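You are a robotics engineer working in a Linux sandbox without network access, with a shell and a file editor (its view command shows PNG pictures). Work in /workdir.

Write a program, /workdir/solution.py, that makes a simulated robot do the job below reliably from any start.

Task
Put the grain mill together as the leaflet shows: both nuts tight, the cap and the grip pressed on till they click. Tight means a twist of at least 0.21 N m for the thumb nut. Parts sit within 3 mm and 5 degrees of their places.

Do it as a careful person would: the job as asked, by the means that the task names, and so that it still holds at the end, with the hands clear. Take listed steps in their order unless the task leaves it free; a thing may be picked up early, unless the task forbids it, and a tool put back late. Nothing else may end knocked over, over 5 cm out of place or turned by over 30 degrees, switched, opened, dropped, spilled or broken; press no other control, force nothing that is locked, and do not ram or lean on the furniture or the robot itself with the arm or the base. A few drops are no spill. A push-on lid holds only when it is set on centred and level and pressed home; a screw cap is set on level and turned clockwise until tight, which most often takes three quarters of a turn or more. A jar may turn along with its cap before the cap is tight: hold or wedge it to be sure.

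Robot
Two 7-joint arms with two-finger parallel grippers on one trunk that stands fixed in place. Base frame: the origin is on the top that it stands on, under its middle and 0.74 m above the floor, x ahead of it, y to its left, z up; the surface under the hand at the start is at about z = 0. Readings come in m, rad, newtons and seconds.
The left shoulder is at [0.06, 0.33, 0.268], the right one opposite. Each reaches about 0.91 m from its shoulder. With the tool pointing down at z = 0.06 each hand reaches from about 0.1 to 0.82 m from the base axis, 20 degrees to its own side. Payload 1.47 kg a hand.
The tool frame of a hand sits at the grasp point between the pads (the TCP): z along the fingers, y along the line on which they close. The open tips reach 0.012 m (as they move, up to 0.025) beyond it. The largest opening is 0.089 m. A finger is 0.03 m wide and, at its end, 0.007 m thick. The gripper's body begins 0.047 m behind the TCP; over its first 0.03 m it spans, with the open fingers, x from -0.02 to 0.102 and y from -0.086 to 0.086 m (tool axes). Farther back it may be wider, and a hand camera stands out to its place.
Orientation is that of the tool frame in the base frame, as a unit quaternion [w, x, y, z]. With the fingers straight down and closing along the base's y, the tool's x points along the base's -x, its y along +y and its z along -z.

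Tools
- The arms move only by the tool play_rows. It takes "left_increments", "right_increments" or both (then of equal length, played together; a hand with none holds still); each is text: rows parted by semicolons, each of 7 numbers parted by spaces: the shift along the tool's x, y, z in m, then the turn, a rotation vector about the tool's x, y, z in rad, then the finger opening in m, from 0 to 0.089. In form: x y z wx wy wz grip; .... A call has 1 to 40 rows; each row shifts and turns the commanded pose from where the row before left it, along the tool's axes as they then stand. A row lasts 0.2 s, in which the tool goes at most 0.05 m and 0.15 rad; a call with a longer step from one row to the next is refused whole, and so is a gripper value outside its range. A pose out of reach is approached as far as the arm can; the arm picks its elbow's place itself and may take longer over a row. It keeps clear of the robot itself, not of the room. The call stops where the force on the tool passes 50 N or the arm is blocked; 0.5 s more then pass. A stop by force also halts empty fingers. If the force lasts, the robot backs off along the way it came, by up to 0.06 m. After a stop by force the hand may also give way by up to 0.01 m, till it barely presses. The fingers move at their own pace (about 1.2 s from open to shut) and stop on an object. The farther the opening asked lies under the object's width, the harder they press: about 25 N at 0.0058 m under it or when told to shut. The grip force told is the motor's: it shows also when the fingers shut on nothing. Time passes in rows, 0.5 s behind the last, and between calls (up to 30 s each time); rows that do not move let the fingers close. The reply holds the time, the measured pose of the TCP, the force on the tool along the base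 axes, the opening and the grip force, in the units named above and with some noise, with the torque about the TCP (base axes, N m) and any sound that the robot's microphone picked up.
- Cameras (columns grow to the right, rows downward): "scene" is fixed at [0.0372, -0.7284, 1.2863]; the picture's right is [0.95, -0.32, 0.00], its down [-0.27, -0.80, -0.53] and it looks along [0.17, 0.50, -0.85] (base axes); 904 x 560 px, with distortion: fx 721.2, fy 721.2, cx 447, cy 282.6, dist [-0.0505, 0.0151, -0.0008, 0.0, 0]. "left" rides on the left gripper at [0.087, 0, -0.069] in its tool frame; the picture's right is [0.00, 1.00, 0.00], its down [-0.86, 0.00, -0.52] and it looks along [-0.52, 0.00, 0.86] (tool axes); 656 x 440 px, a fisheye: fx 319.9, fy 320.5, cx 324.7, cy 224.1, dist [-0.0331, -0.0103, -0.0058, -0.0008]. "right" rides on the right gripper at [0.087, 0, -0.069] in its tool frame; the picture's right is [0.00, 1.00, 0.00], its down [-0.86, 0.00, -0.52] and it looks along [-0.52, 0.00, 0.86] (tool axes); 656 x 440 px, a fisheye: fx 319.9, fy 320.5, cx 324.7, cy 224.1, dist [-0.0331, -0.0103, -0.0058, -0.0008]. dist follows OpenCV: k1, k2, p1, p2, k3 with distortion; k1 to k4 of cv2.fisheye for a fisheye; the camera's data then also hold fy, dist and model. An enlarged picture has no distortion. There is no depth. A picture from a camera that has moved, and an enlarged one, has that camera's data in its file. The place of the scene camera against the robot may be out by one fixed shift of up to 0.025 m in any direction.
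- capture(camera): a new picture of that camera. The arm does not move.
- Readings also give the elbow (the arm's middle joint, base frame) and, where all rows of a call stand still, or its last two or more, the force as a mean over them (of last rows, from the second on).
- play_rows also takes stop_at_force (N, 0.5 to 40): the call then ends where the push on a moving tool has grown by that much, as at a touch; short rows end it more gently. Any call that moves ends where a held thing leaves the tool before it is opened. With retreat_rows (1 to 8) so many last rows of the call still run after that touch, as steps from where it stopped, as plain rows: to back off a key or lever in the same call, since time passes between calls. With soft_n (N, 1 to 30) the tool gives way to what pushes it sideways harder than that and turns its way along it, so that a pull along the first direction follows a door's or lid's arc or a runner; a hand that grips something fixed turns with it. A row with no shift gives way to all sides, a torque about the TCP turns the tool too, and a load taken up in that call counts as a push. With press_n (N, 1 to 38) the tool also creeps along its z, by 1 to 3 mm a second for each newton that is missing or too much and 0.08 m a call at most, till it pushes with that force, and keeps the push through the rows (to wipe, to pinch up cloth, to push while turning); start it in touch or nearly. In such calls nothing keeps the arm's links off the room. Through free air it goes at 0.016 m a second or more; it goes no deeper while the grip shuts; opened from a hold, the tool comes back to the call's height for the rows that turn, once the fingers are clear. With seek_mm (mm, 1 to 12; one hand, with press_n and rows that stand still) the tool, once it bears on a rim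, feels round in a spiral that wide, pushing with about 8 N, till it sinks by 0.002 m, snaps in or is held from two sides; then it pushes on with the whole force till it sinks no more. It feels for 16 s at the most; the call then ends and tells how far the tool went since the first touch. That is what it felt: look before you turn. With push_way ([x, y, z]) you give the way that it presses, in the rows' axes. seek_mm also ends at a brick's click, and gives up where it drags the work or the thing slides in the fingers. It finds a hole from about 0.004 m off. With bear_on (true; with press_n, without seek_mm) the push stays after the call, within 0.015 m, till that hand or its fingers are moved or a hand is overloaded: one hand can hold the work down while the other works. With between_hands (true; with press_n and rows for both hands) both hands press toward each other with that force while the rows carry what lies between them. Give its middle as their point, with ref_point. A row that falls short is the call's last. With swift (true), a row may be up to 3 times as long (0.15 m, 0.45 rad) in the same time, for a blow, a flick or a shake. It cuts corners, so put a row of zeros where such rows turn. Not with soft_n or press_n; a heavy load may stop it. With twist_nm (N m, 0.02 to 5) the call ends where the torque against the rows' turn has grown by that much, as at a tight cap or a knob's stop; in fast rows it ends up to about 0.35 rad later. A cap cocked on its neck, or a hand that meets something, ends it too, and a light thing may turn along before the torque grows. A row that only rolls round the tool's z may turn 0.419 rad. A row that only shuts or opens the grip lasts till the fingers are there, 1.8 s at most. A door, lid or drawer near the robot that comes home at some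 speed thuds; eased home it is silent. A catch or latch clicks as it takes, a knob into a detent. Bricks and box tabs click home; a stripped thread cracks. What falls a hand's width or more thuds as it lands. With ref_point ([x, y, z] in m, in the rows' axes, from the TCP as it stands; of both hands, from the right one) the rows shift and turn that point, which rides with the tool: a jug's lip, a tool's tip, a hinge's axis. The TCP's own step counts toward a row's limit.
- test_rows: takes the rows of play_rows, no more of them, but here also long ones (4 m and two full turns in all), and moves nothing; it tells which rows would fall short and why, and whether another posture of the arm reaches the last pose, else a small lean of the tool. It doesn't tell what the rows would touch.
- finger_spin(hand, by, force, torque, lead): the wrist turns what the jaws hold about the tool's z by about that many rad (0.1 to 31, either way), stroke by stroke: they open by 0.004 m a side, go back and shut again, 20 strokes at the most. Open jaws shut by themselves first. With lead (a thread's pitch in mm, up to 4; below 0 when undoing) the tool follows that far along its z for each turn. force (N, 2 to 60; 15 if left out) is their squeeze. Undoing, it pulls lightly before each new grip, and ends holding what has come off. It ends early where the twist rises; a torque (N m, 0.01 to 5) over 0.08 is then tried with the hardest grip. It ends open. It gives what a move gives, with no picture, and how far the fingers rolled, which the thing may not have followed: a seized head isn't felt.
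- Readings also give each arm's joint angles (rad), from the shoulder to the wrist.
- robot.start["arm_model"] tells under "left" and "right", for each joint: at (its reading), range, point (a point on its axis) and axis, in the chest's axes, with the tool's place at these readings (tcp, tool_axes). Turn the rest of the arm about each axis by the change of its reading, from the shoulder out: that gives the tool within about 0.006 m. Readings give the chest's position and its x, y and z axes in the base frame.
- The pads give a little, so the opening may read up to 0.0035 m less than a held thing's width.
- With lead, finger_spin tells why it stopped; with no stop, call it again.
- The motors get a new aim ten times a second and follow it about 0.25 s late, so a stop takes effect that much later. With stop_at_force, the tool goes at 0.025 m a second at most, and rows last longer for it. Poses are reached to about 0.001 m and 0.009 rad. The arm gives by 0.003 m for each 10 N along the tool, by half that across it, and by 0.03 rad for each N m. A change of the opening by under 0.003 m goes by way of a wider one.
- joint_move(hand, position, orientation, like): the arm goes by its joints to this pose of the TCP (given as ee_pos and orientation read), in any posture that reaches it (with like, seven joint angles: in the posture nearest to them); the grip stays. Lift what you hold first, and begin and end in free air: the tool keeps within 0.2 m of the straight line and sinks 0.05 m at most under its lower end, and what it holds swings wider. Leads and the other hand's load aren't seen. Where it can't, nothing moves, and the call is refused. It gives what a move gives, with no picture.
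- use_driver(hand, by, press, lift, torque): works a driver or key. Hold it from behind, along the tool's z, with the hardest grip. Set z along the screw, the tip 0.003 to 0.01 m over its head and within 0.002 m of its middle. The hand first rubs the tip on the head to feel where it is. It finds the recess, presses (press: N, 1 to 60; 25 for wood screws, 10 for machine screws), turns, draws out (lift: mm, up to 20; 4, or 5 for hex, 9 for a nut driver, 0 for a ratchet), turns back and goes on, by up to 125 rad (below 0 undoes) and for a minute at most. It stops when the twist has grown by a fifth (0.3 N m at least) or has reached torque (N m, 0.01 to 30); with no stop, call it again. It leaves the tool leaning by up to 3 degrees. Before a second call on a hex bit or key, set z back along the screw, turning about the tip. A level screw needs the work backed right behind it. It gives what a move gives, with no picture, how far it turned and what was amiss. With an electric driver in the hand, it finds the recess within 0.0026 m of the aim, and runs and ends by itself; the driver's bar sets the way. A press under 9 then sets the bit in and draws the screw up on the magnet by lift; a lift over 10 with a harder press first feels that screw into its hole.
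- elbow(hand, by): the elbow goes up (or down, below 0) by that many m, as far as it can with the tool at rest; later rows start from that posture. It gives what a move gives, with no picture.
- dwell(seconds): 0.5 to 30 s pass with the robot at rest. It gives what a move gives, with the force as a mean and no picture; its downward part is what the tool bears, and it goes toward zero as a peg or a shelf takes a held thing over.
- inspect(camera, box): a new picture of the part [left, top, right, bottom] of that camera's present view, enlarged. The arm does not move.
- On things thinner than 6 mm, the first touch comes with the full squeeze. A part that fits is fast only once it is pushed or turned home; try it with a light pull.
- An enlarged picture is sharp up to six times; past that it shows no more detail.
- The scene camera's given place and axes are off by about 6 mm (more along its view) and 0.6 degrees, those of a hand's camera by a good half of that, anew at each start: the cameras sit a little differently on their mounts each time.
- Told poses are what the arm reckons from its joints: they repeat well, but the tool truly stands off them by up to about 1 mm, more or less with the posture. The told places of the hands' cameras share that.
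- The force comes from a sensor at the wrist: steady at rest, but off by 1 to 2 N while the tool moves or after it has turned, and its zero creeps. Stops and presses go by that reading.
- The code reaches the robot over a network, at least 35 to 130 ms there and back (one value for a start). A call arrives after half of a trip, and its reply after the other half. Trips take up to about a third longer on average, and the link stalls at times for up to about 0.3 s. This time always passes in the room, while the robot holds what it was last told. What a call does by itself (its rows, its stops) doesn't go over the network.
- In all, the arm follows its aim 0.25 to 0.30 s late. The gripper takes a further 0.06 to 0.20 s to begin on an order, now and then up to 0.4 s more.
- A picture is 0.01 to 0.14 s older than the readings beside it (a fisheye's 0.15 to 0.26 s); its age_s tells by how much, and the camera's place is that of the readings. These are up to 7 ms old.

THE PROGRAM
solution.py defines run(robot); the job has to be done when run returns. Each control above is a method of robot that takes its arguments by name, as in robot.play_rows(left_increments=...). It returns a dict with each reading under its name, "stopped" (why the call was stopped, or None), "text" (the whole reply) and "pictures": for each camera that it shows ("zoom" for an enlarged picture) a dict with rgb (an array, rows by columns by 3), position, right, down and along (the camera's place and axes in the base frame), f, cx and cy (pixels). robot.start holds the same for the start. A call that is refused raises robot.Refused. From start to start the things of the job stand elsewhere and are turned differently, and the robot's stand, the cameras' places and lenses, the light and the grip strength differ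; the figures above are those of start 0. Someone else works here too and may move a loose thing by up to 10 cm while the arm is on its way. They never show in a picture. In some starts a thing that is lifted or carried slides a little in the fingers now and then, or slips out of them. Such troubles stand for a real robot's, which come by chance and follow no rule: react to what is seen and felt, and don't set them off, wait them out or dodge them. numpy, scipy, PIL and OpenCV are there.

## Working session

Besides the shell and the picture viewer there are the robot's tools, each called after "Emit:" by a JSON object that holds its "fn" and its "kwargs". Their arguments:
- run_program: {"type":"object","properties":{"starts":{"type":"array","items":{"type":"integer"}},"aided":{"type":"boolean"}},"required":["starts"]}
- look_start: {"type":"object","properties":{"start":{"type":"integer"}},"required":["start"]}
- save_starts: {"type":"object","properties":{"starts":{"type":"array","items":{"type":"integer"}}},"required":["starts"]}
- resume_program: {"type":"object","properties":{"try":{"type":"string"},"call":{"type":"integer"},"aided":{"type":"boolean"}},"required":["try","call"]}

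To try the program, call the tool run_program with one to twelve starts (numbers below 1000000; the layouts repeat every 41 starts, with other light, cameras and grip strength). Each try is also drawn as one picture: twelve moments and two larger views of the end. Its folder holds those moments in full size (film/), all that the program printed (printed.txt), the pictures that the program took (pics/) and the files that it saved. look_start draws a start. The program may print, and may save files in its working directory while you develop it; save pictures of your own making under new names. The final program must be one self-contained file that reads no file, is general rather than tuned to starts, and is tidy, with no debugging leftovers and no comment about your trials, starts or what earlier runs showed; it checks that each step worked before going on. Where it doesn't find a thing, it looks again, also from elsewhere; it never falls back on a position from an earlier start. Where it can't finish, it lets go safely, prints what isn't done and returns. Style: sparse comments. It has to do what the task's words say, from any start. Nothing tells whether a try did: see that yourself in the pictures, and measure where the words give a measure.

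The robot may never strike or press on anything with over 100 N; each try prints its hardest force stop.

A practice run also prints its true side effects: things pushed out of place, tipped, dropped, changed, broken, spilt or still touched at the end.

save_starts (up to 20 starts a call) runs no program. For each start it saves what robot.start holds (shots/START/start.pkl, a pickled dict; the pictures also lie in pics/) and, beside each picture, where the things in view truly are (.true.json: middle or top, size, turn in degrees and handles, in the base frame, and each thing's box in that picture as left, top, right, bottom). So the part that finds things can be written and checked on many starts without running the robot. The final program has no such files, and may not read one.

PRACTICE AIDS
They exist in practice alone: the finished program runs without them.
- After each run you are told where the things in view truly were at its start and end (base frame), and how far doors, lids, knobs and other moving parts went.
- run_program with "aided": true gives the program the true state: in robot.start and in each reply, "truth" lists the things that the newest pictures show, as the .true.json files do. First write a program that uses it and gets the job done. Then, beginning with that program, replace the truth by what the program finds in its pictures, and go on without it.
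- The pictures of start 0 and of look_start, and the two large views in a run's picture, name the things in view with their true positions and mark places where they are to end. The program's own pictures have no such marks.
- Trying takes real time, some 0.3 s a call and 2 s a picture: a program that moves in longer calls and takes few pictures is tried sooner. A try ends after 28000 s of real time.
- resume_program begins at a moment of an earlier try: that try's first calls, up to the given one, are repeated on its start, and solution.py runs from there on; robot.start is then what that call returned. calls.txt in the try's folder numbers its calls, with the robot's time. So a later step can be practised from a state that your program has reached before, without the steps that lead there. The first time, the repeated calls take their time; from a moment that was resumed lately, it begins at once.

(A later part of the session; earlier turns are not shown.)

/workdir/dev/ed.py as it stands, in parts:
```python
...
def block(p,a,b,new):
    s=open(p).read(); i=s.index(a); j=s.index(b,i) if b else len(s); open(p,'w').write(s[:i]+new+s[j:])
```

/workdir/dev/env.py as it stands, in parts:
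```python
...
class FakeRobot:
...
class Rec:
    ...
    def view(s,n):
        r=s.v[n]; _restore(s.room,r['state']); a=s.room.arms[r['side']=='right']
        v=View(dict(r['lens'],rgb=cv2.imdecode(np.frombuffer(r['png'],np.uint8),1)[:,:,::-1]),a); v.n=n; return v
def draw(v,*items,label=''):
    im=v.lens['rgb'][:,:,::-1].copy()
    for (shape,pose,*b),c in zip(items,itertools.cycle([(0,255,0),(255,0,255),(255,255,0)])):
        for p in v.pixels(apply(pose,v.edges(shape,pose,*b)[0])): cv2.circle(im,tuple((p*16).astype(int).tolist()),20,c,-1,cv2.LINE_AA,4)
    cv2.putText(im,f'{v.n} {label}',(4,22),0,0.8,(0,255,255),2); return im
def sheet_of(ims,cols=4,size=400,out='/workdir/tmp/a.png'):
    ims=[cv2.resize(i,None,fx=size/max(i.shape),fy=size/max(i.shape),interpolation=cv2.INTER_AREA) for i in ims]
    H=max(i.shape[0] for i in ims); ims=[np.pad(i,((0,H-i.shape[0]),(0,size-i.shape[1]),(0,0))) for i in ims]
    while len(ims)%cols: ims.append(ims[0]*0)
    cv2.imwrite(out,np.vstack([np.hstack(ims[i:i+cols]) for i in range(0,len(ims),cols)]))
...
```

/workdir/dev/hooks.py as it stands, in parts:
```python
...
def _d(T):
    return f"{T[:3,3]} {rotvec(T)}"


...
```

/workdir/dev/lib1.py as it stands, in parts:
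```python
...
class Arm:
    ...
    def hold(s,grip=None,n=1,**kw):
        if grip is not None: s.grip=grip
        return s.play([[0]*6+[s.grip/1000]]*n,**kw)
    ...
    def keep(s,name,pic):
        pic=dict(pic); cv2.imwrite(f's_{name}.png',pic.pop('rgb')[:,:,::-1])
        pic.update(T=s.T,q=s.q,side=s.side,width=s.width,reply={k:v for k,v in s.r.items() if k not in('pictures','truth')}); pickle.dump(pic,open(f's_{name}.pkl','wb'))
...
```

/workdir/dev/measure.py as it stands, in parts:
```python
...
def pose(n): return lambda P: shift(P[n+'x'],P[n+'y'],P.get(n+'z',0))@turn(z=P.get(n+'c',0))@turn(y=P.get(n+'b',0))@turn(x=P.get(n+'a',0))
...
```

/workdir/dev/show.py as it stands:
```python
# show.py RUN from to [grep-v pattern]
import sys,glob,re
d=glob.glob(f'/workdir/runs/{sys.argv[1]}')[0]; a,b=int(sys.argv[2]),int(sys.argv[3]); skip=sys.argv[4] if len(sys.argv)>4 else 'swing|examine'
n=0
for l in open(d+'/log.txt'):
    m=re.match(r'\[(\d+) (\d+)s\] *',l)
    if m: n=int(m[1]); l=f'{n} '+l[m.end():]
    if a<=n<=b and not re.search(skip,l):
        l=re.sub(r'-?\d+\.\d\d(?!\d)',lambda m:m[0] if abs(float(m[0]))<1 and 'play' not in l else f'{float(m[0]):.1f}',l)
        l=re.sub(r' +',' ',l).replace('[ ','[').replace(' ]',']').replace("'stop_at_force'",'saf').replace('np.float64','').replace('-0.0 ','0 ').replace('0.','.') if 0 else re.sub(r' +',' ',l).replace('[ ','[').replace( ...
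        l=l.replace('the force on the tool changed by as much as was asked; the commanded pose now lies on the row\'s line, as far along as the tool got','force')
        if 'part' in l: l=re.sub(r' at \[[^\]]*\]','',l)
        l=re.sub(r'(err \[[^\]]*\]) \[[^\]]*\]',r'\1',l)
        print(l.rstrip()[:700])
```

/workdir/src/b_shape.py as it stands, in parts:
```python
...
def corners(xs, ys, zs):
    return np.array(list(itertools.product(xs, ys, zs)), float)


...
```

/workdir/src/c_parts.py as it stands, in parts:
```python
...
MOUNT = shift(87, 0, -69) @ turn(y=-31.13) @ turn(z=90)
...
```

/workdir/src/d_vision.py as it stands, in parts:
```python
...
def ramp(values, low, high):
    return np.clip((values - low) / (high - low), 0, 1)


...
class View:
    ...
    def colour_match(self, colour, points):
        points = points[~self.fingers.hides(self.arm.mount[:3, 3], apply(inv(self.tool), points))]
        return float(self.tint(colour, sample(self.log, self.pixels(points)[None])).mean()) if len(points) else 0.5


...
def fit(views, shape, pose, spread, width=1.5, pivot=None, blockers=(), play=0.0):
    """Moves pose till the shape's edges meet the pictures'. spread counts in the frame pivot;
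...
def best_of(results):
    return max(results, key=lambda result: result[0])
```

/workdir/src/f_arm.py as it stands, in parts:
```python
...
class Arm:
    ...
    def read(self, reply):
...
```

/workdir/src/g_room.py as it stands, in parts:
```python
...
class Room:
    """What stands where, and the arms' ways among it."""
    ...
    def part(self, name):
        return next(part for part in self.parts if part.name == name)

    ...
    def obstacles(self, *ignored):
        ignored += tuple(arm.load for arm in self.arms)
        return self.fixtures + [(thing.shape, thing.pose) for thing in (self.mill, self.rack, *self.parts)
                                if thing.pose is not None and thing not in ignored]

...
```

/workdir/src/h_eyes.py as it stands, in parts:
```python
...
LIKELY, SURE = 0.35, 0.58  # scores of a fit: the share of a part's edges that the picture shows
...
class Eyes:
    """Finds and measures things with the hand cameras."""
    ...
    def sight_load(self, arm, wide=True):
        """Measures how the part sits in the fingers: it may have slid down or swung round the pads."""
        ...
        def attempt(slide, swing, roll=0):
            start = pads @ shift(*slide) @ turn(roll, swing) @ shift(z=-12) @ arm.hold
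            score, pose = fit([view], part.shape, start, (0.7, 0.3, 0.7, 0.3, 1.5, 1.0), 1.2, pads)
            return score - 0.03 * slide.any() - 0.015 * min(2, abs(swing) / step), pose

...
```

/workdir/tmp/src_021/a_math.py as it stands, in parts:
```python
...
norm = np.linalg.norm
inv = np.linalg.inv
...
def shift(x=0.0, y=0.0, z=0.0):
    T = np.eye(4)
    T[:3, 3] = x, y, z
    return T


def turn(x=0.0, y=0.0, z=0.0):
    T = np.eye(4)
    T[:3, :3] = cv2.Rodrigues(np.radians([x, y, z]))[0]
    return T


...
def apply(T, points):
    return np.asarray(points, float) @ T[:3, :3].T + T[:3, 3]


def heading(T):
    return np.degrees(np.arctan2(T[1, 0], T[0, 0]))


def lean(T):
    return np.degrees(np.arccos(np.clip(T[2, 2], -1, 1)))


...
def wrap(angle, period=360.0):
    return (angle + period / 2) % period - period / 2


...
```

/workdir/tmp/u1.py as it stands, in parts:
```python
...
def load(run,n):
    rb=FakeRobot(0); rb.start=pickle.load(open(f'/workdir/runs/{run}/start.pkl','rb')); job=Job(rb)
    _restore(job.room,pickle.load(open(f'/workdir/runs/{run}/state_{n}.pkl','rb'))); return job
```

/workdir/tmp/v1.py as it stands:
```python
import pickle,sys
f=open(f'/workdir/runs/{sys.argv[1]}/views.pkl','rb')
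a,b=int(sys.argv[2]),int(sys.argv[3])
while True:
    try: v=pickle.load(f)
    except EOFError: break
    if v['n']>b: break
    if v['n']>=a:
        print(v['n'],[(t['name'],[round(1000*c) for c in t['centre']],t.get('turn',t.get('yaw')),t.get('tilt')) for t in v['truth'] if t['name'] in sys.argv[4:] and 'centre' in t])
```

```bash
cd /workdir && python dev/show.py 024_start85 260 300 'swing|examine|judge|triang' | cut -c1-230; python tmp/v1.py 024_start85 260 435 'feed worm' spindle | uniq -f1 | head -50
```

```text
260 sight_fitted runner stone 0.78 [0.31 0.02 80.9] [0.08 0.13 -89.1]
260 ===== feed worm
260 PLAN feed worm ('left', 23, 33, 8, 6, 12, -170)
264 track feed worm (-44.4 226.8 0.00 h2.3 l0.0) TRUE off [1. -0. -0.] tilt 0
265 play left 7 {} True at [-77.2 219.2 68.2] err [0.7 -0.3 0.2] F [4.2 2.4 2.2] w 34.9
266 track feed worm (-45.2 226.2 0.01 h2.4 l0.0) TRUE off [-0. -1. -0.] tilt 0
267 play left 13 {saf: 6} True at [-55. 223.7 30.8] err [-0.2 -0.3 0.5] F [-0.4 -0.3 -0.5] w 34.9
268 play left 1 {} True at [-55. 223.7 30.8] err [-0.2 -0.3 0.5] F [-0.2 -0.5 0.] w 22.9
269 play left 13 {} True err [-0.1 0.5 0.4] F [-0.2 -0.3 -0.6] w 22.9 part [-136.8 -276.4 261.4] [0.3 -0.1 92.4]
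276 sight_load 0.59 [8.6 -0.08 9.0] [0.04 17.5 -0.15] w 22.9
277 play left 3 {} True err [-0.3 0.3 -0.2] F [-4.8 -3.2 -2.6] w 22.9 part [-0.3 -0.3 236.3] [-0.1 0.1 -89.9]
278 sight_mill 0.68 [0.59 -0.98 0.17] [0.02 -0.04 -0.06]
278 sight_fitted spindle 0.81 [0. 0.02 50.6] [-0.02 -0.08 -179.0]
279 sight_load 0.62 [8.5 -0.02 9.0] [-0.02 17.6 0.09] w 22.9
280 play left 18 {saf: 5} True err [-0.5 0.1 -0.1] F [-0.1 -0.1 0.] w 22.9 part [-0.2 -0.2 198.1] [0.1 0.2 -89.2]
281 . play_rows {saf: 5} stopped in row 4 (left hand): force
281 play left 40 {saf: 5} False err [0.2 0.1 100.5] F [0.1 0.1 0.2] w 22.9 part [-0.1 0.4 197.5] [0.1 0.2 -89.1]
282 sight_load 0.56 [8.4 -0.33 9.] [0.21 17.8 -0.88] w 22.9
283 . play_rows {'press_n': 8, 'seek_mm': 3} the left tool went since the first touch: [-0.0017, -0.0007, -0.008]
283 play left 4 {'press_n': 8, 'seek_mm': 3} True err [-2.0 -1.4 -7.9] F [-0.1 -0.7 7.7] w 22.9 part [0.9 -2.0 189.7] [-0.7 0.7 -87.6]
284 sight_load 0.43 [10.6 -0.47 10.4] [0.37 18.8 -1.6] w 22.9
285 . play_rows {saf: 5} stopped in row 3 (left hand): force
285 play left 35 {saf: 5} False err [-1.4 0.3 88.2] F [0.3 -0.2 0.] w 22.9 part [-0.5 -1.1 185.6] [0.2 0.4 -89.2]
286 sight_load 0.33 [10.6 -0.47 10.4] [0.37 18.8 -1.6] w 22.9
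287 play left 17 {'press_n': 4} True err [0.0 0.7 -6.0] F [0.3 -0.3 3.6] w 22.9 part [-0.1 -1.2 179.4] [0.1 -0.3 -90.0]
288 sight_load 0.42 [11.1 -0.5 11.1] [0.3 19.3 -1.3] w 22.9
289 . play_rows {saf: 5} stopped in row 2 (left hand): force
289 play left 33 {saf: 5} False err [-0.9 0.6 81.7] F [0.1 0.1 1.2] w 22.9 part [-0.5 -0.9 178.5] [0.1 -0.1 -89.5]
290 sight_load 0.42 [11.4 -0.46 11.6] [0.28 19.5 -1.2] w 22.9
291 . play_rows {'press_n': 8, 'seek_mm': 3} the left tool went since the first touch: [-0.0021, 0.0001, -0.0003]
291 play left 4 {'press_n': 8, 'seek_mm': 3} True err [-0.5 0.2 -0.3] F [0. -0.4 8.2] w 22.9 part [-0.5 -1.8 177.4] [0.2 0.4 -89.5]
292 sight_load 0.44 [11.0 -0.42 11.4] [0.22 19.2 -0.99] w 22.9
293 . play_rows {saf: 5} stopped in row 2 (left hand): force
293 play left 32 {saf: 5} False err [-1.5 -0.1 80.0] F [0.1 0. 1.6] w 22.9 part [0.2 -1.5 177.5] [0.1 0.0 -88.7]
294 sight_load 0.46 [10.9 -0.24 11.3] [0.14 19.3 -0.7] w 22.9
295 play left 17 {'press_n': 4} True err [1.1 0.1 0.4] F [-0.1 0.2 3.3] w 22.9 part [0.1 -0.6 178.0] [0.3 -0.2 -88.6]
296 sight_load 0.44 [11.0 -0.65 11.3] [0.4 19.3 -1.7] w 22.9
297 . play_rows {saf: 5} stopped in row 2 (left hand): force
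297 play left 32 {saf: 5} False err [-0.2 0.9 80.4] F [-0.1 0. 1.8] w 22.9 part [-0.9 -0.2 177.8] [-0.1 0.2 -88.4]
298 play left 1 {} True err [0.3 0. -0.3] F [0.3 -0.1 -0.1] w 22.9 part [-0.7 -0.3 181.5] [-0.2 0.3 -88.8]
299 sight_load 0.45 [13.9 -0.78 13.9] [0.47 18.4 -1.9] w 22.9
300 play left 1 {saf: 8} True err [-0.0 -0.5 -0.2] F [-0.1 0. -0.2] w 22.9 part [0.4 0.1 177.6] [0.2 0.0 -89.8]
260 [('spindle', [208, 85, 130], -179.0, 0), ('feed worm', [-45, 227, 11], -178.0, 0)]
274 [('spindle', [208, 85, 130], -179.0, 0), ('feed worm', [206, 85, 291], 0.0, 0)]
278 [('spindle', [208, 85, 130], -179.0, 0), ('feed worm', [202, 84, 262], -1.0, 17)]
282 [('spindle', [208, 85, 130], -179.0, 0), ('feed worm', [203, 84, 223], 0.0, 17)]
284 [('spindle', [208, 85, 130], -179.0, 0), ('feed worm', [199, 81, 216], -1.0, 27)]
286 [('spindle', [208, 85, 130], -179.0, 0), ('feed worm', [199, 83, 215], -7.0, 40)]
288 [('spindle', [206, 85, 130], 177.0, 2), ('feed worm', [199, 83, 210], -8.0, 39)]
290 [('spindle', [207, 85, 130], 178.0, 1), ('feed worm', [200, 84, 210], -8.0, 39)]
292 [('spindle', [206, 85, 130], 178.0, 2), ('feed worm', [198, 83, 209], -8.0, 39)]
294 [('spindle', [206, 85, 130], 178.0, 2), ('feed worm', [199, 83, 209], -8.0, 38)]
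296 [('spindle', [207, 85, 130], 178.0, 1), ('feed worm', [200, 83, 209], -8.0, 38)]
299 [('spindle', [208, 85, 130], 178.0, 0), ('feed worm', [200, 84, 213], -8.0, 38)]
303 [('spindle', [208, 85, 130], 178.0, 0), ('feed worm', [201, 83, 213], -9.0, 39)]
307 [('spindle', [208, 85, 130], 177.0, 0), ('feed worm', [203, 84, 214], -9.0, 38)]
311 [('spindle', [208, 85, 130], 177.0, 0), ('feed worm', [201, 85, 213], -8.0, 36)]
315 [('spindle', [207, 85, 130], 177.0, 1), ('feed worm', [198, 84, 213], -8.0, 36)]
319 [('spindle', [208, 85, 130], 177.0, 0), ('feed worm', [199, 83, 217], -9.0, 38)]
323 [('spindle', [208, 85, 130], 177.0, 0), ('feed worm', [201, 81, 213], -9.0, 38)]
327 [('spindle', [208, 85, 130], 177.0, 0), ('feed worm', [203, 82, 214], -9.0, 39)]
331 [('spindle', [208, 85, 130], 177.0, 0), ('feed worm', [204, 85, 214], -8.0, 37)]
335 [('spindle', [208, 85, 130], 177.0, 0), ('feed worm', [203, 87, 214], -9.0, 38)]
339 [('spindle', [208, 86, 130], 177.0, 1), ('feed worm', [201, 88, 214], -9.0, 37)]
343 [('spindle', [207, 85, 130], 176.0, 1), ('feed worm', [199, 87, 214], -9.0, 37)]
347 [('spindle', [207, 85, 130], 176.0, 1), ('feed worm', [198, 84, 213], -9.0, 37)]
351 [('spindle', [206, 85, 130], 176.0, 1), ('feed worm', [197, 83, 213], -8.0, 36)]
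355 [('spindle', [207, 84, 130], 176.0, 1), ('feed worm', [199, 81, 213], -8.0, 34)]
359 [('spindle', [208, 84, 130], 176.0, 1), ('feed worm', [201, 80, 213], -8.0, 33)]
363 [('spindle', [208, 84, 130], 175.0, 1), ('feed worm', [203, 80, 213], -8.0, 32)]
377 [('spindle', [208, 85, 130], 175.0, 0), ('feed worm', [-66, 222, 272], 165.0, 57)]
387 [('spindle', [208, 85, 130], 175.0, 0), ('feed worm', [-116, 214, 11], 28.0, 180)]
422 [('spindle', [208, 85, 130], 175.0, 0), ('feed worm', [206, 85, 290], -1.0, 180)]
426 [('spindle', [208, 85, 130], 175.0, 0), ('feed worm', [206, 84, 247], -1.0, 176)]
432 [('spindle', [207, 84, 130], 175.0, 0), ('feed worm', [207, 85, 112], -5.0, 180)]
```

```bash
cd /workdir && cat > tmp/v2.py <<'E'
exec(open('/workdir/dev/env.py').read())
import pickle
class Rec2(Rec):
    def __init__(s,d,upto):
        s.d=d=glob.glob(f'/workdir/runs/{d}')[0]; s.v={}
        f=open(d+'/views.pkl','rb')
        while True:
            try: r=pickle.load(f)
            except Exception: break
            if r['n']>upto: break
            s.v[r['n']]=r
        rb=FakeRobot(0); rb.start=pickle.load(open(d+'/start.pkl','rb')); s.room=Room(rb); s.eyes=Eyes(s.room)
E
cat > tmp/v3.py <<'E'
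exec(open('/workdir/tmp/v2.py').read())
r=Rec2('024_start85',900)
v=r.view(276); a=v.arm; part=a.load
pads=a.pose@shift(z=12)
sc,p=fit([v],part.shape,a.pose@a.hold,(0.7,0.3,0.7,0.3,1.5,1.0),1.2,pads)
print(sc, _d(inv(a.pose@a.hold)@p))
ims=[draw(v),draw(v,(part.shape,p))]
print(r.eyes.sight_load.__name__)
v2=r.view(279); ims.append(draw(v2,(part.shape,v2.arm.pose@v2.arm.hold)))
for n in (782,785,867):
    v=r.view(n); c=r.room.part('crank'); ims.append(draw(v,(c.shape,c.pose,r.room.obstacles(c))))
sheet_of(ims,3,520)
E
python tmp/v3.py
```

```text
0.43187280066106226 [-0.72 -0.09 -0.43] [-0.04  0.81 -0.12]
sight_load
```

View /workdir/tmp/a.png

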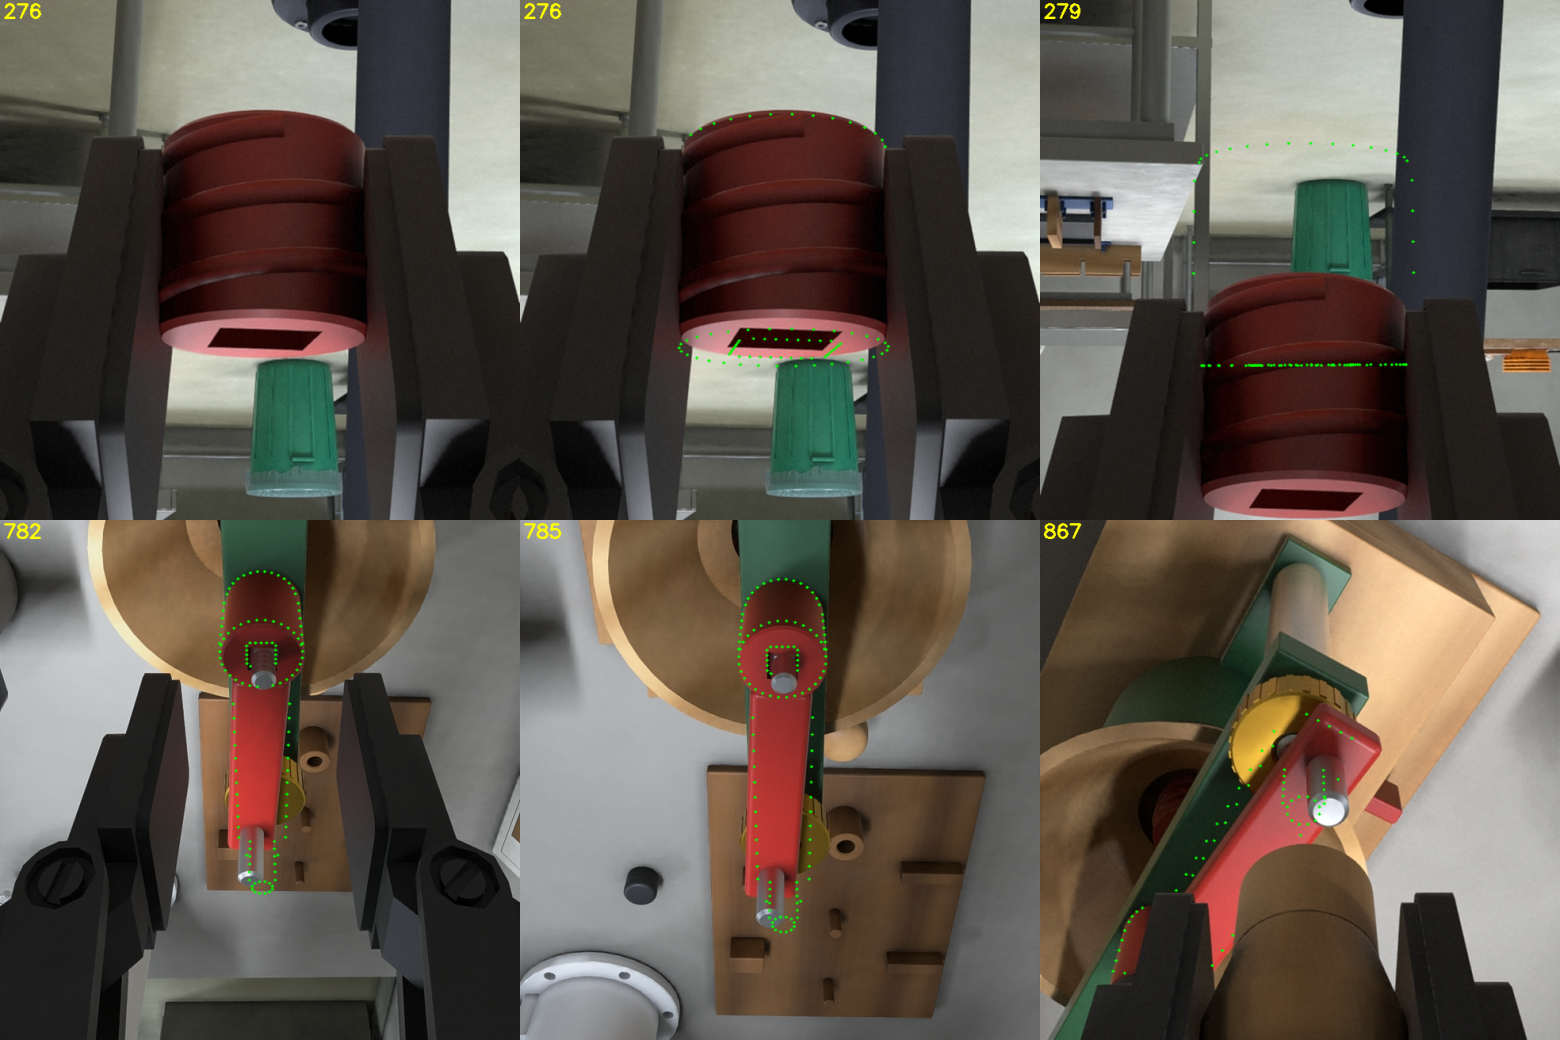

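```bash
cd /workdir && cat > tmp/v4.py <<'E'
# extract the views used by sight_load and by the crank's sightings into one small file per run
import pickle,glob,re,os
for d in sorted(glob.glob('/workdir/runs/02[234]_*')):
    log=open(d+'/log.txt').read().split('\n')
    loads={int(m[1]):l for l in log if (m:=re.match(r'\[(\d+) \S+ sight_load',l))}
    cr=[int(m[1]) for l in log if (m:=re.match(r'\[(\d+) \S+ sight_fitted crank \d',l))]
    f=open(d+'/views.pkl','rb'); keep={}; recent=[]
    while True:
        try: r=pickle.load(f)
        except Exception: break
        recent=(recent+[r])[-4:]
        if r['n'] in loads: keep[r['n']]=r
        if r['n'] in cr: keep.update({x['n']:x for x in recent})
    pickle.dump(dict(v=keep,loads=loads,cr=cr),open(f'/workdir/tmp/ex_{os.path.basename(d)}.pkl','wb'))
    print(d[-11:],len(loads),cr)
E
python tmp/v4.py; du -sh tmp runs; df -h /workdir | tail -1; grep -h sight_load runs/02[234]_*/log.txt | awk '{print int($4*20)/20}' | sort -n | uniq -c
```

```text
022_start41 6 []
022_start44 1 []
022_start46 36 [629, 689]
022_start47 39 [709, 789]
022_start48 35 [667, 734]
022_start49 39 [669, 716]
022_start50 39 [693, 739]
022_start51 37 [653, 716]
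023_start44 44 [747, 828]
023_start52 41 [707, 772]
023_start53 41 [715, 776]
023_start54 42 [641, 719]
023_start55 43 [749, 812]
023_start56 39 [685, 763]
023_start57 37 [632, 675]
023_start58 40 [750, 828]
023_start59 42 [717, 762]
023_start60 40 [774, 819]
024_start82 38 [736, 779]
024_start83 37 [773, 819]
024_start84 36 [728, 772]
024_start85 80 [785, 867, 1014, 2552]
024_start86 37 [638, 701]
024_start87 38 [653, 715]
024_start88 42 [725, 787]
024_start89 37 [674, 741]
024_start90 4 []
024_start91 39 [680, 726]
738M	tmp
18G	runs
/dev/vda        252G   21G   61G  25% /
      2 0.25
      2 0.3
      1 0.35
      7 0.4
      9 0.45
     15 0.5
     12 0.55
     29 0.6
     77 0.65
    129 0.7
     96 0.75
    171 0.8
    273 0.85
    189 0.9
     17 0.95
```

```bash
cd /workdir && cat > tmp/ex.py <<'E'
exec(open('/workdir/dev/env.py').read())
class Ex(Rec):
    def __init__(s,f):
        x=pickle.load(open(f,'rb')); s.v,s.loads,s.cr=x['v'],x['loads'],x['cr']; s.name=f[-15:-4]
        rb=FakeRobot(0); rb.start=pickle.load(open(f'/workdir/runs/{s.name}/start.pkl','rb')); s.room=Room(rb); s.eyes=Eyes(s.room)
    def off(s,n,part,pose):
        c=apply(pose,part.shape.middle); ts=[t for t in s.v[n]['truth'] if t['name']==part.name and 'centre' in t]
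        if not ts: return None
        t=min(ts,key=lambda t:norm(np.multiply(t['centre'],1000)-c))
        return c-np.multiply(t['centre'],1000), lean(pose)-t['tilt'], wrap(heading(pose)-t['yaw'],part.period or 1e-9)
E
cat > tmp/v5.py <<'E'
exec(open('/workdir/tmp/ex.py').read())
out=[]
for f in sorted(glob.glob('/workdir/tmp/ex_*.pkl'))[int(sys.argv[2])::2]:
    r=Ex(f)
    for n in r.loads:
        if r.name=='024_start85' and 276<n<390: continue
        v=r.view(n); a=v.arm; r.eyes.close_up=lambda *x:v
        before=a.hold.copy(); t=time.time(); sc=r.eyes.sight_load(a)
        out.append((r.name,n,a.load.name,sc,r.off(n,a.load,a.pose@a.hold),a.hold,time.time()-t))
pickle.dump(out,open(f'/workdir/tmp/sl_{sys.argv[1]}_{sys.argv[2]}.pkl','wb'))
E
cat > tmp/v6.py <<'E'
import pickle,sys,numpy as np
np.set_printoptions(precision=1,suppress=True)
for tag in sys.argv[1:]:
    o=sum((pickle.load(open(f'/workdir/tmp/sl_{tag}_{k}.pkl','rb')) for k in (0,1)),[])
    print('==',tag,len(o),'time',round(sum(x[6] for x in o)))
    for name in dict.fromkeys(x[2] for x in o):
        s=[x for x in o if x[2]==name and x[4]]; sc=np.array([x[3] for x in s]); e=np.array([np.linalg.norm(x[4][0]) for x in s]); l=np.array([abs((x[4][1]+90)%180-90) for x in s])
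        print(f'{name:13} n{len(s)} score min {sc.min():.2f} p10 {np.percentile(sc,10):.2f} med {np.median(sc):.2f} | err med {np.median(e):.1f} max {e.max():.1f} | lean med {np.median(l):.1f} max {l.max():.1f}')
    for x in o:
        if x[4] and (np.linalg.norm(x[4][0])>3 or abs((x[4][1]+90)%180-90)>4 or x[3]<0.55): print('  ',x[0],x[1],x[2],round(x[3],2),x[4][0],round(x[4][1],1),round(x[4][2],1))
E
export OMP_NUM_THREADS=1 OPENBLAS_NUM_THREADS=1; time (python tmp/v5.py old 0 & python tmp/v5.py old 1; wait); python tmp/v6.py old
```

```text
== old 1002 time 425
meal drawer   n61 score min 0.53 p10 0.61 med 0.73 | err med 1.2 max 5.6 | lean med 0.3 max 1.9
bearing bush  n91 score min 0.65 p10 0.78 med 0.89 | err med 1.1 max 2.6 | lean med 0.3 max 1.2
thumb nut     n128 score min 0.61 p10 0.83 med 0.89 | err med 0.9 max 2.6 | lean med 0.3 max 3.3
bed stone     n62 score min 0.80 p10 0.86 med 0.91 | err med 0.8 max 1.9 | lean med 0.2 max 0.6
spindle       n50 score min 0.72 p10 0.80 med 0.85 | err med 1.0 max 2.1 | lean med 0.2 max 0.8
runner stone  n54 score min 0.72 p10 0.77 med 0.83 | err med 1.0 max 2.3 | lean med 0.2 max 0.5
feed worm     n53 score min 0.59 p10 0.80 med 0.93 | err med 1.3 max 17.7 | lean med 0.2 max 17.4
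stone case    n54 score min 0.67 p10 0.79 med 0.87 | err med 1.2 max 2.9 | lean med 0.3 max 1.3
grain hopper  n58 score min 0.54 p10 0.72 med 0.83 | err med 0.9 max 2.4 | lean med 0.3 max 1.5
pillar        n103 score min 0.37 p10 0.80 med 0.87 | err med 1.0 max 2.4 | lean med 0.3 max 0.7
bridge bar    n61 score min 0.61 p10 0.73 med 0.81 | err med 1.0 max 1.7 | lean med 0.3 max 1.0
crank         n77 score min 0.44 p10 0.64 med 0.71 | err med 1.3 max 7.1 | lean med 0.8 max 4.7
spindle cap   n62 score min 0.62 p10 0.66 med 0.72 | err med 1.2 max 2.6 | lean med 0.6 max 3.6
crank grip    n88 score min 0.40 p10 0.62 med 0.69 | err med 1.0 max 19.6 | lean med 0.4 max 14.8
   022_start41 96 meal drawer 0.53 [-5.6 -0.  -0. ] 0.2 -0.2
   022_start41 98 meal drawer 0.58 [-4.2 -0.1 -0.9] 0.1 -0.2
   022_start48 657 crank 0.52 [-0.4 -0.5 -3. ] 3.0 0.1
   023_start59 379 pillar 0.51 [ 0.7  0.8 -1.2] 0.6 -0.0
   023_start59 381 pillar 0.37 [ 0.4 -1.1 -1.4] -0.0 0.0
   024_start82 106 meal drawer 0.55 [-4.9  0.1 -0.5] 0.1 0.6
   024_start82 108 meal drawer 0.55 [-4.9  0.3 -0.3] 0.3 -0.1
   024_start84 197 meal drawer 0.6 [-4.7  0.6 -0.2] 0.2 -0.4
   024_start84 199 meal drawer 0.68 [-3.7 -0.6  0.2] 0.2 0.2
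   024_start84 717 crank 0.51 [-0.6  0.5 -0.6] -1.0 0.3
   024_start86 142 meal drawer 0.59 [-5.6 -0.1 -0.4] 0.5 0.1
   024_start86 144 meal drawer 0.61 [-4.6  0.3 -0.7] 0.4 -0.0
   024_start88 338 feed worm 0.94 [ 3.4 -0.2 -0.7] 0.2 0.1
   024_start88 341 feed worm 0.92 [ 3.1 -0.1 -0.9] 0.0 -0.1
   023_start52 381 grain hopper 0.54 [-0.7 -0.7  0.3] -0.9 0.0
   023_start54 326 grain hopper 0.54 [ 0.2 -0.2 -0.8] -0.8 0.0
   023_start60 105 crank 0.44 [ 4.1  3.9 -4.3] -2.1 -0.5
   024_start85 276 feed worm 0.59 [  9.4   1.6 -14.9] 17.4 -0.6
   024_start85 427 feed worm 0.88 [ 1.2  0.  -2.3] -172.3 0.7
   024_start85 872 crank grip 0.4 [ 10.1 -15.6  -6.3] -14.8 -0.0
   024_start85 2550 crank grip 0.57 [1.3 0.3 2.8] 1.6 0.0
   024_start89 663 crank 0.5 [-0.2 -1.1 -3.6] 2.1 -0.1
   024_start89 666 crank 0.61 [ 0.4 -1.8 -3.3] -1.7 -0.1
   024_start91 646 crank 0.72 [ 0.5  1.4 -6.4] -4.7 -1.5
real	3m55.636s
user	7m21.688s
sys	0m0.750s
```

```bash
cd /workdir && cat > tmp/v7.py <<'E'
exec(open('/workdir/tmp/ex.py').read())
ims=[]
for c in sys.argv[1:]:
    s,n=c.split('/'); n=int(n); r=Ex(glob.glob(f'/workdir/tmp/ex_*start{s}.pkl')[0])
    v=r.view(n); a=v.arm; r.eyes.close_up=lambda *x:v
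    before=a.hold.copy(); sc=r.eyes.sight_load(a)
    print(c,round(sc,2),'before',r.off(n,a.load,a.pose@before),'after',r.off(n,a.load,a.pose@a.hold),_d(a.hold@inv(before)), 'mount',_d(inv(MOUNT)@a.mount))
    ims.append(draw(v,(a.load.shape,a.pose@a.hold),label=s))
sheet_of(ims,3,520)
E
python tmp/v7.py 91/646 89/663 60/105 59/381 86/142 48/657
```

```text
91/646 0.72 before (array([ 1.44,  1.2 , -4.41]), np.float64(-6.049130187641865), np.float64(-1.1223066254161722)) after (array([ 0.52,  1.37, -6.41]), np.float64(-4.701907209442993), np.float64(-1.4617627880614066)) [-1.62  0.03  2.35] [ 0.01 -1.32  0.45] mount [ 0.43 -1.35 -1.59] [-0.35  0.52 -0.12]
89/663 0.5 before (array([-0.27, -4.13, -4.31]), np.float64(-6.7437272114400955), np.float64(0.00017193995216757685)) after (array([-0.23, -1.08, -3.58]), np.float64(2.0531488391178403), np.float64(-0.12043863376266017)) [ 0.17  0.09 -1.93] [0.09 8.81 0.13] mount [-0.64  0.19 -5.26] [ 0.33  0.18 -0.17]
60/105 0.44 before (array([ 4.66,  4.52, -4.34]), np.float64(-6.053676189012711), np.float64(0.024424895873266905)) after (array([ 4.08,  3.95, -4.26]), np.float64(-2.146511709117494), np.float64(-0.5396547020744151)) [-0.3   1.28  0.1 ] [ 3.92  3.41 -0.99] mount [3.02 0.53 1.75] [-0.04 -0.04  0.02]
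59/381 0.37 before (array([ 0.3 , -0.32, -1.05]), np.float64(-0.260761671788047), np.float64(-2.697386923742069e-10)) after (array([ 0.38, -1.08, -1.35]), np.float64(-0.016772433903865402), np.float64(3.439239813027979e-10)) [0.45 0.03 0.2 ] [-0.03 -1.43  0.03] mount [ 0.11 -0.84 -1.17] [0.04 0.14 0.18]
86/142 0.59 before (array([-6.  , -0.23, -0.05]), np.float64(0.22918269787857903), np.float64(0.11459197919614894)) after (array([-5.59, -0.15, -0.44]), np.float64(0.4544500036043167), np.float64(0.12438614348008059)) [ 0.46 -0.1   0.38] [-0.1  -0.32 -0.01] mount [ 0.35  0.31 -0.42] [-0.25 -0.01 -0.25]
48/657 0.52 before (array([-0.44, -3.93, -3.31]), np.float64(-5.74390838629894), np.float64(-0.08115544078765424)) after (array([-0.44, -0.48, -3.02]), np.float64(2.9892075154634252), np.float64(0.14601046670532014)) [ 0.59 -0.06 -1.48] [-0.07  8.75 -0.23] mount [ 5.96  2.61 -1.41] [ 0.27 -0.    0.39]
```

View /workdir/tmp/a.png

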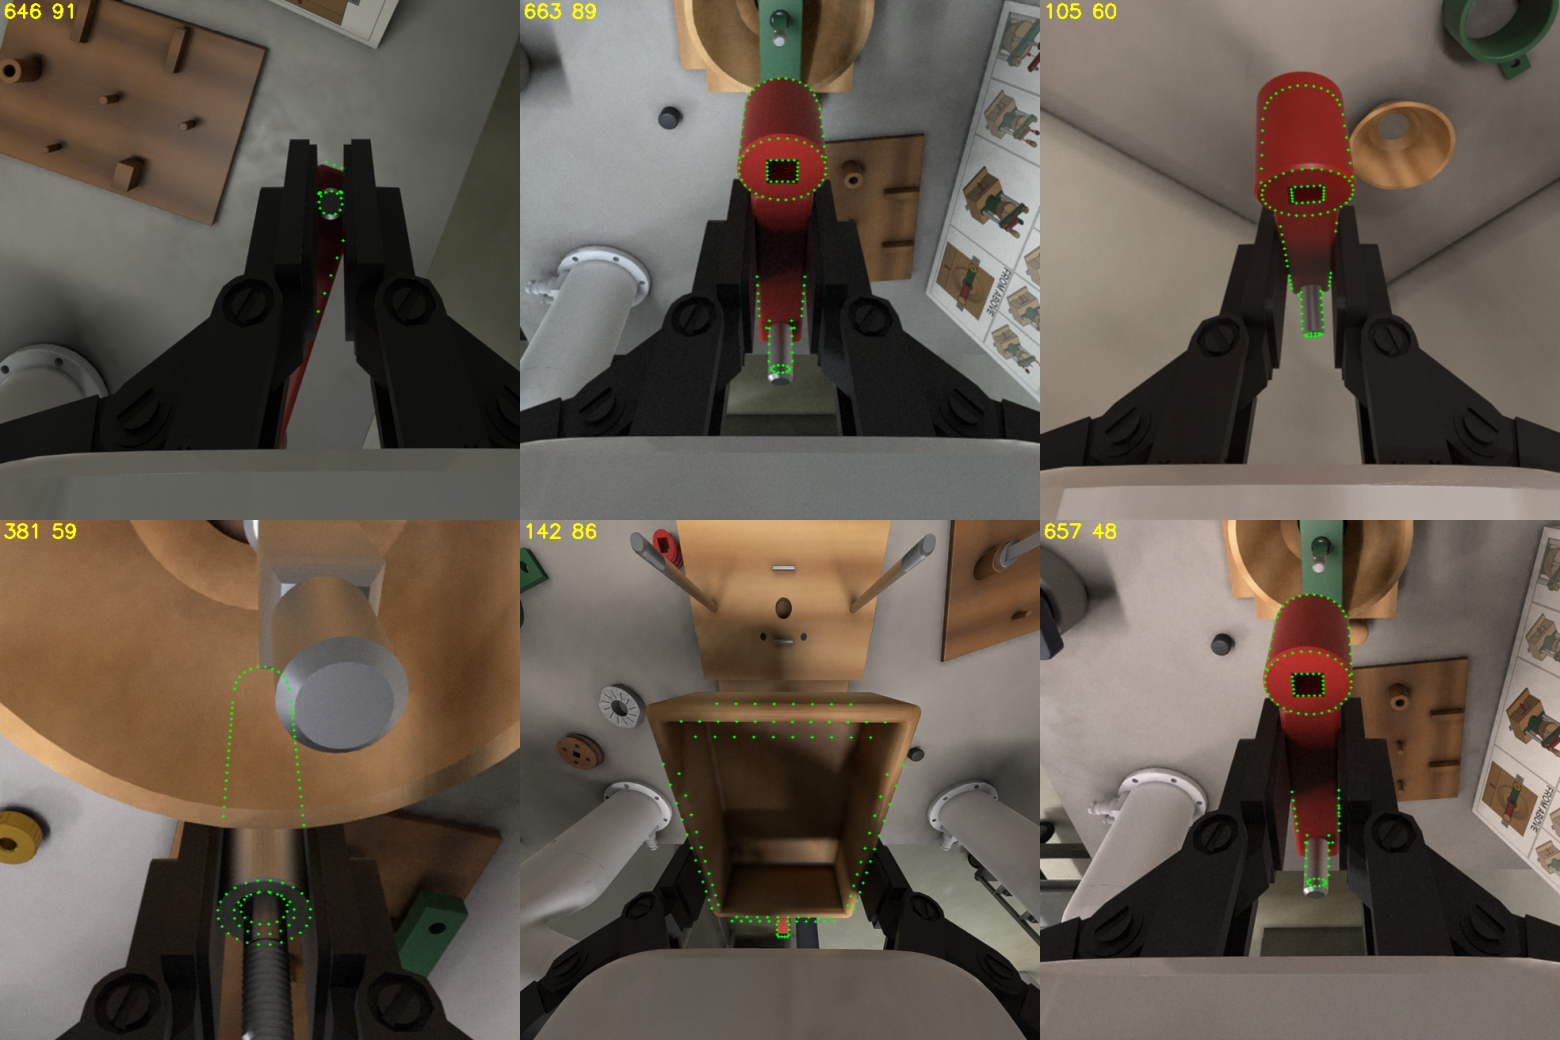

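```bash
cd /workdir && cp -r src tmp/src_024 && cat > tmp/e1.py <<'E'
exec(open('dev/ed.py').read())
block('src/h_eyes.py','        def attempt(slide, swing, roll=0):','        if score > LIKELY:\n            arm.hold','''        def attempt(slide, swing, roll=0):
            start = pads @ shift(*slide) @ turn(roll, swing) @ shift(z=-12) @ arm.hold
            score, pose = fit([view], part.shape, start, (0.7, 0.3, 0.7, 0.3, 1.5, 1.0), 1.2, pads)
            stray = ramp(view.colour_match(part.colour, apply(pose, part.probes)), 0.8, 0.4) * part.vivid
            return score - 0.03 * slide.any() - 0.015 * min(2, abs(swing) / step) - 0.15 * stray, pose

        drops, swings = np.arange(0, 10, 3)[:, None] * -arm.pose[2, :3], np.arange(-2, 3) * step
        near = itertools.product(corners(range(-6, 7, 2), (0,), range(-4, 5, 2)), swings)
        far = [*itertools.product(corners(range(-15, 16, 3), (0,), range(0, 25, 3)), 2 * swings),
               *itertools.product(drops - drops[1], np.arange(-24, 25, 1.5 * step)),
               *itertools.product(drops, swings, (-8, -4, 4, 8))]
        score, pose = best_of(itertools.starmap(attempt, itertools.product(drops, swings)))
        for moves, enough, margin in ((near, SURE + 0.1, 0.02), (far, SURE, 0.06)):
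            if wide and score < enough:
                better, moved = best_of(itertools.starmap(attempt, moves))
                score, pose = best_of([(score, pose), (better - margin, moved)])
''')
E
cat dev/ed.py; python tmp/e1.py; sed -n '/def sight_load/,/return score$/p' src/h_eyes.py; python tmp/v7.py 91/646 89/663 60/105 85/276 86/142 48/657
```

```text
def sub(p,*pairs):
    s=open(p).read()
    for a,b in pairs:
        assert s.count(a)==1,(p,a,s.count(a)); s=s.replace(a,b)
    open(p,'w').write(s)
def block(p,a,b,new):
    s=open(p).read(); i=s.index(a); j=s.index(b,i) if b else len(s); open(p,'w').write(s[:i]+new+s[j:])
    def sight_load(self, arm, wide=True):
        """Measures how the part sits in the fingers: it may have slid down or swung round the pads."""
        part = arm.load
        view, pads = self.close_up(arm, part, arm.pose @ arm.hold), arm.pose @ shift(z=12)
        step = min(4.0, np.degrees(2.5 / norm(apply(arm.hold, part.shape.hull), axis=1).max()))

        def attempt(slide, swing, roll=0):
            start = pads @ shift(*slide) @ turn(roll, swing) @ shift(z=-12) @ arm.hold
            score, pose = fit([view], part.shape, start, (0.7, 0.3, 0.7, 0.3, 1.5, 1.0), 1.2, pads)
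            stray = ramp(view.colour_match(part.colour, apply(pose, part.probes)), 0.8, 0.4) * part.vivid
            return score - 0.03 * slide.any() - 0.015 * min(2, abs(swing) / step) - 0.15 * stray, pose

        drops, swings = np.arange(0, 10, 3)[:, None] * -arm.pose[2, :3], np.arange(-2, 3) * step
        near = itertools.product(corners(range(-6, 7, 2), (0,), range(-4, 5, 2)), swings)
        far = [*itertools.product(corners(range(-15, 16, 3), (0,), range(0, 25, 3)), 2 * swings),
               *itertools.product(drops - drops[1], np.arange(-24, 25, 1.5 * step)),
               *itertools.product(drops, swings, (-8, -4, 4, 8))]
        score, pose = best_of(itertools.starmap(attempt, itertools.product(drops, swings)))
        for moves, enough, margin in ((near, SURE + 0.1, 0.02), (far, SURE, 0.06)):
            if wide and score < enough:
                better, moved = best_of(itertools.starmap(attempt, moves))
                score, pose = best_of([(score, pose), (better - margin, moved)])
        if score > LIKELY:
            arm.hold = inv(arm.pose) @ pose
        return score
91/646 0.72 before (array([ 1.44,  1.2 , -4.41]), np.float64(-6.049130187641865), np.float64(-1.1223066254161722)) after (array([-0.09,  1.46, -4.69]), np.float64(-2.1419840501155925), np.float64(-1.8782977734999236)) [-1.11  0.02  2.49] [ 0.06 -3.89  1.  ] mount [ 0.43 -1.35 -1.59] [-0.35  0.52 -0.12]
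89/663 0.57 before (array([-0.27, -4.13, -4.31]), np.float64(-6.7437272114400955), np.float64(0.00017193995216757685)) after (array([-0.24,  0.16, -0.29]), np.float64(-0.9896697856404222), np.float64(-0.15438955230246165)) [ 2.44  0.07 -4.85] [0.05 5.77 0.16] mount [-0.64  0.19 -5.26] [ 0.33  0.18 -0.17]
60/105 0.44 before (array([ 4.66,  4.52, -4.34]), np.float64(-6.053676189012711), np.float64(0.024424895873266905)) after (array([ 0.05,  0.99, -0.36]), np.float64(-0.7819179232305338), np.float64(0.15010702410643262)) [ 3.64  0.37 -4.21] [ 0.29  5.27 -0.26] mount [3.02 0.53 1.75] [-0.04 -0.04  0.02]
85/276 0.86 before (array([ 0.9 , -0.02, -0.65]), np.float64(0.18738774512790038), np.float64(-0.22956881945469831)) after (array([-0.96, -0.3 , -2.51]), np.float64(0.19887008548765545), np.float64(-0.559299462371456)) [-0.66 -0.08  2.6 ] [-0.05  0.26  0.43] mount [ 0.93  2.32 -4.69] [-0.23  0.36  0.14]
86/142 0.63 before (array([-6.  , -0.23, -0.05]), np.float64(0.22918269787857903), np.float64(0.11459197919614894)) after (array([-0.75, -0.19, -0.31]), np.float64(0.4187469458275374), np.float64(0.15390588886393175)) [ 5.3  -0.04  0.25] [-0.06 -0.31 -0.04] mount [ 0.35  0.31 -0.42] [-0.25 -0.01 -0.25]
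48/657 0.6 before (array([-0.44, -3.93, -3.31]), np.float64(-5.74390838629894), np.float64(-0.08115544078765424)) after (array([-0.4 ,  0.69,  0.31]), np.float64(-0.08299247476154115), np.float64(0.06316047421648818)) [ 2.8  -0.02 -4.43] [-0.07  5.67 -0.15] mount [ 5.96  2.61 -1.41] [ 0.27 -0.    0.39]
```

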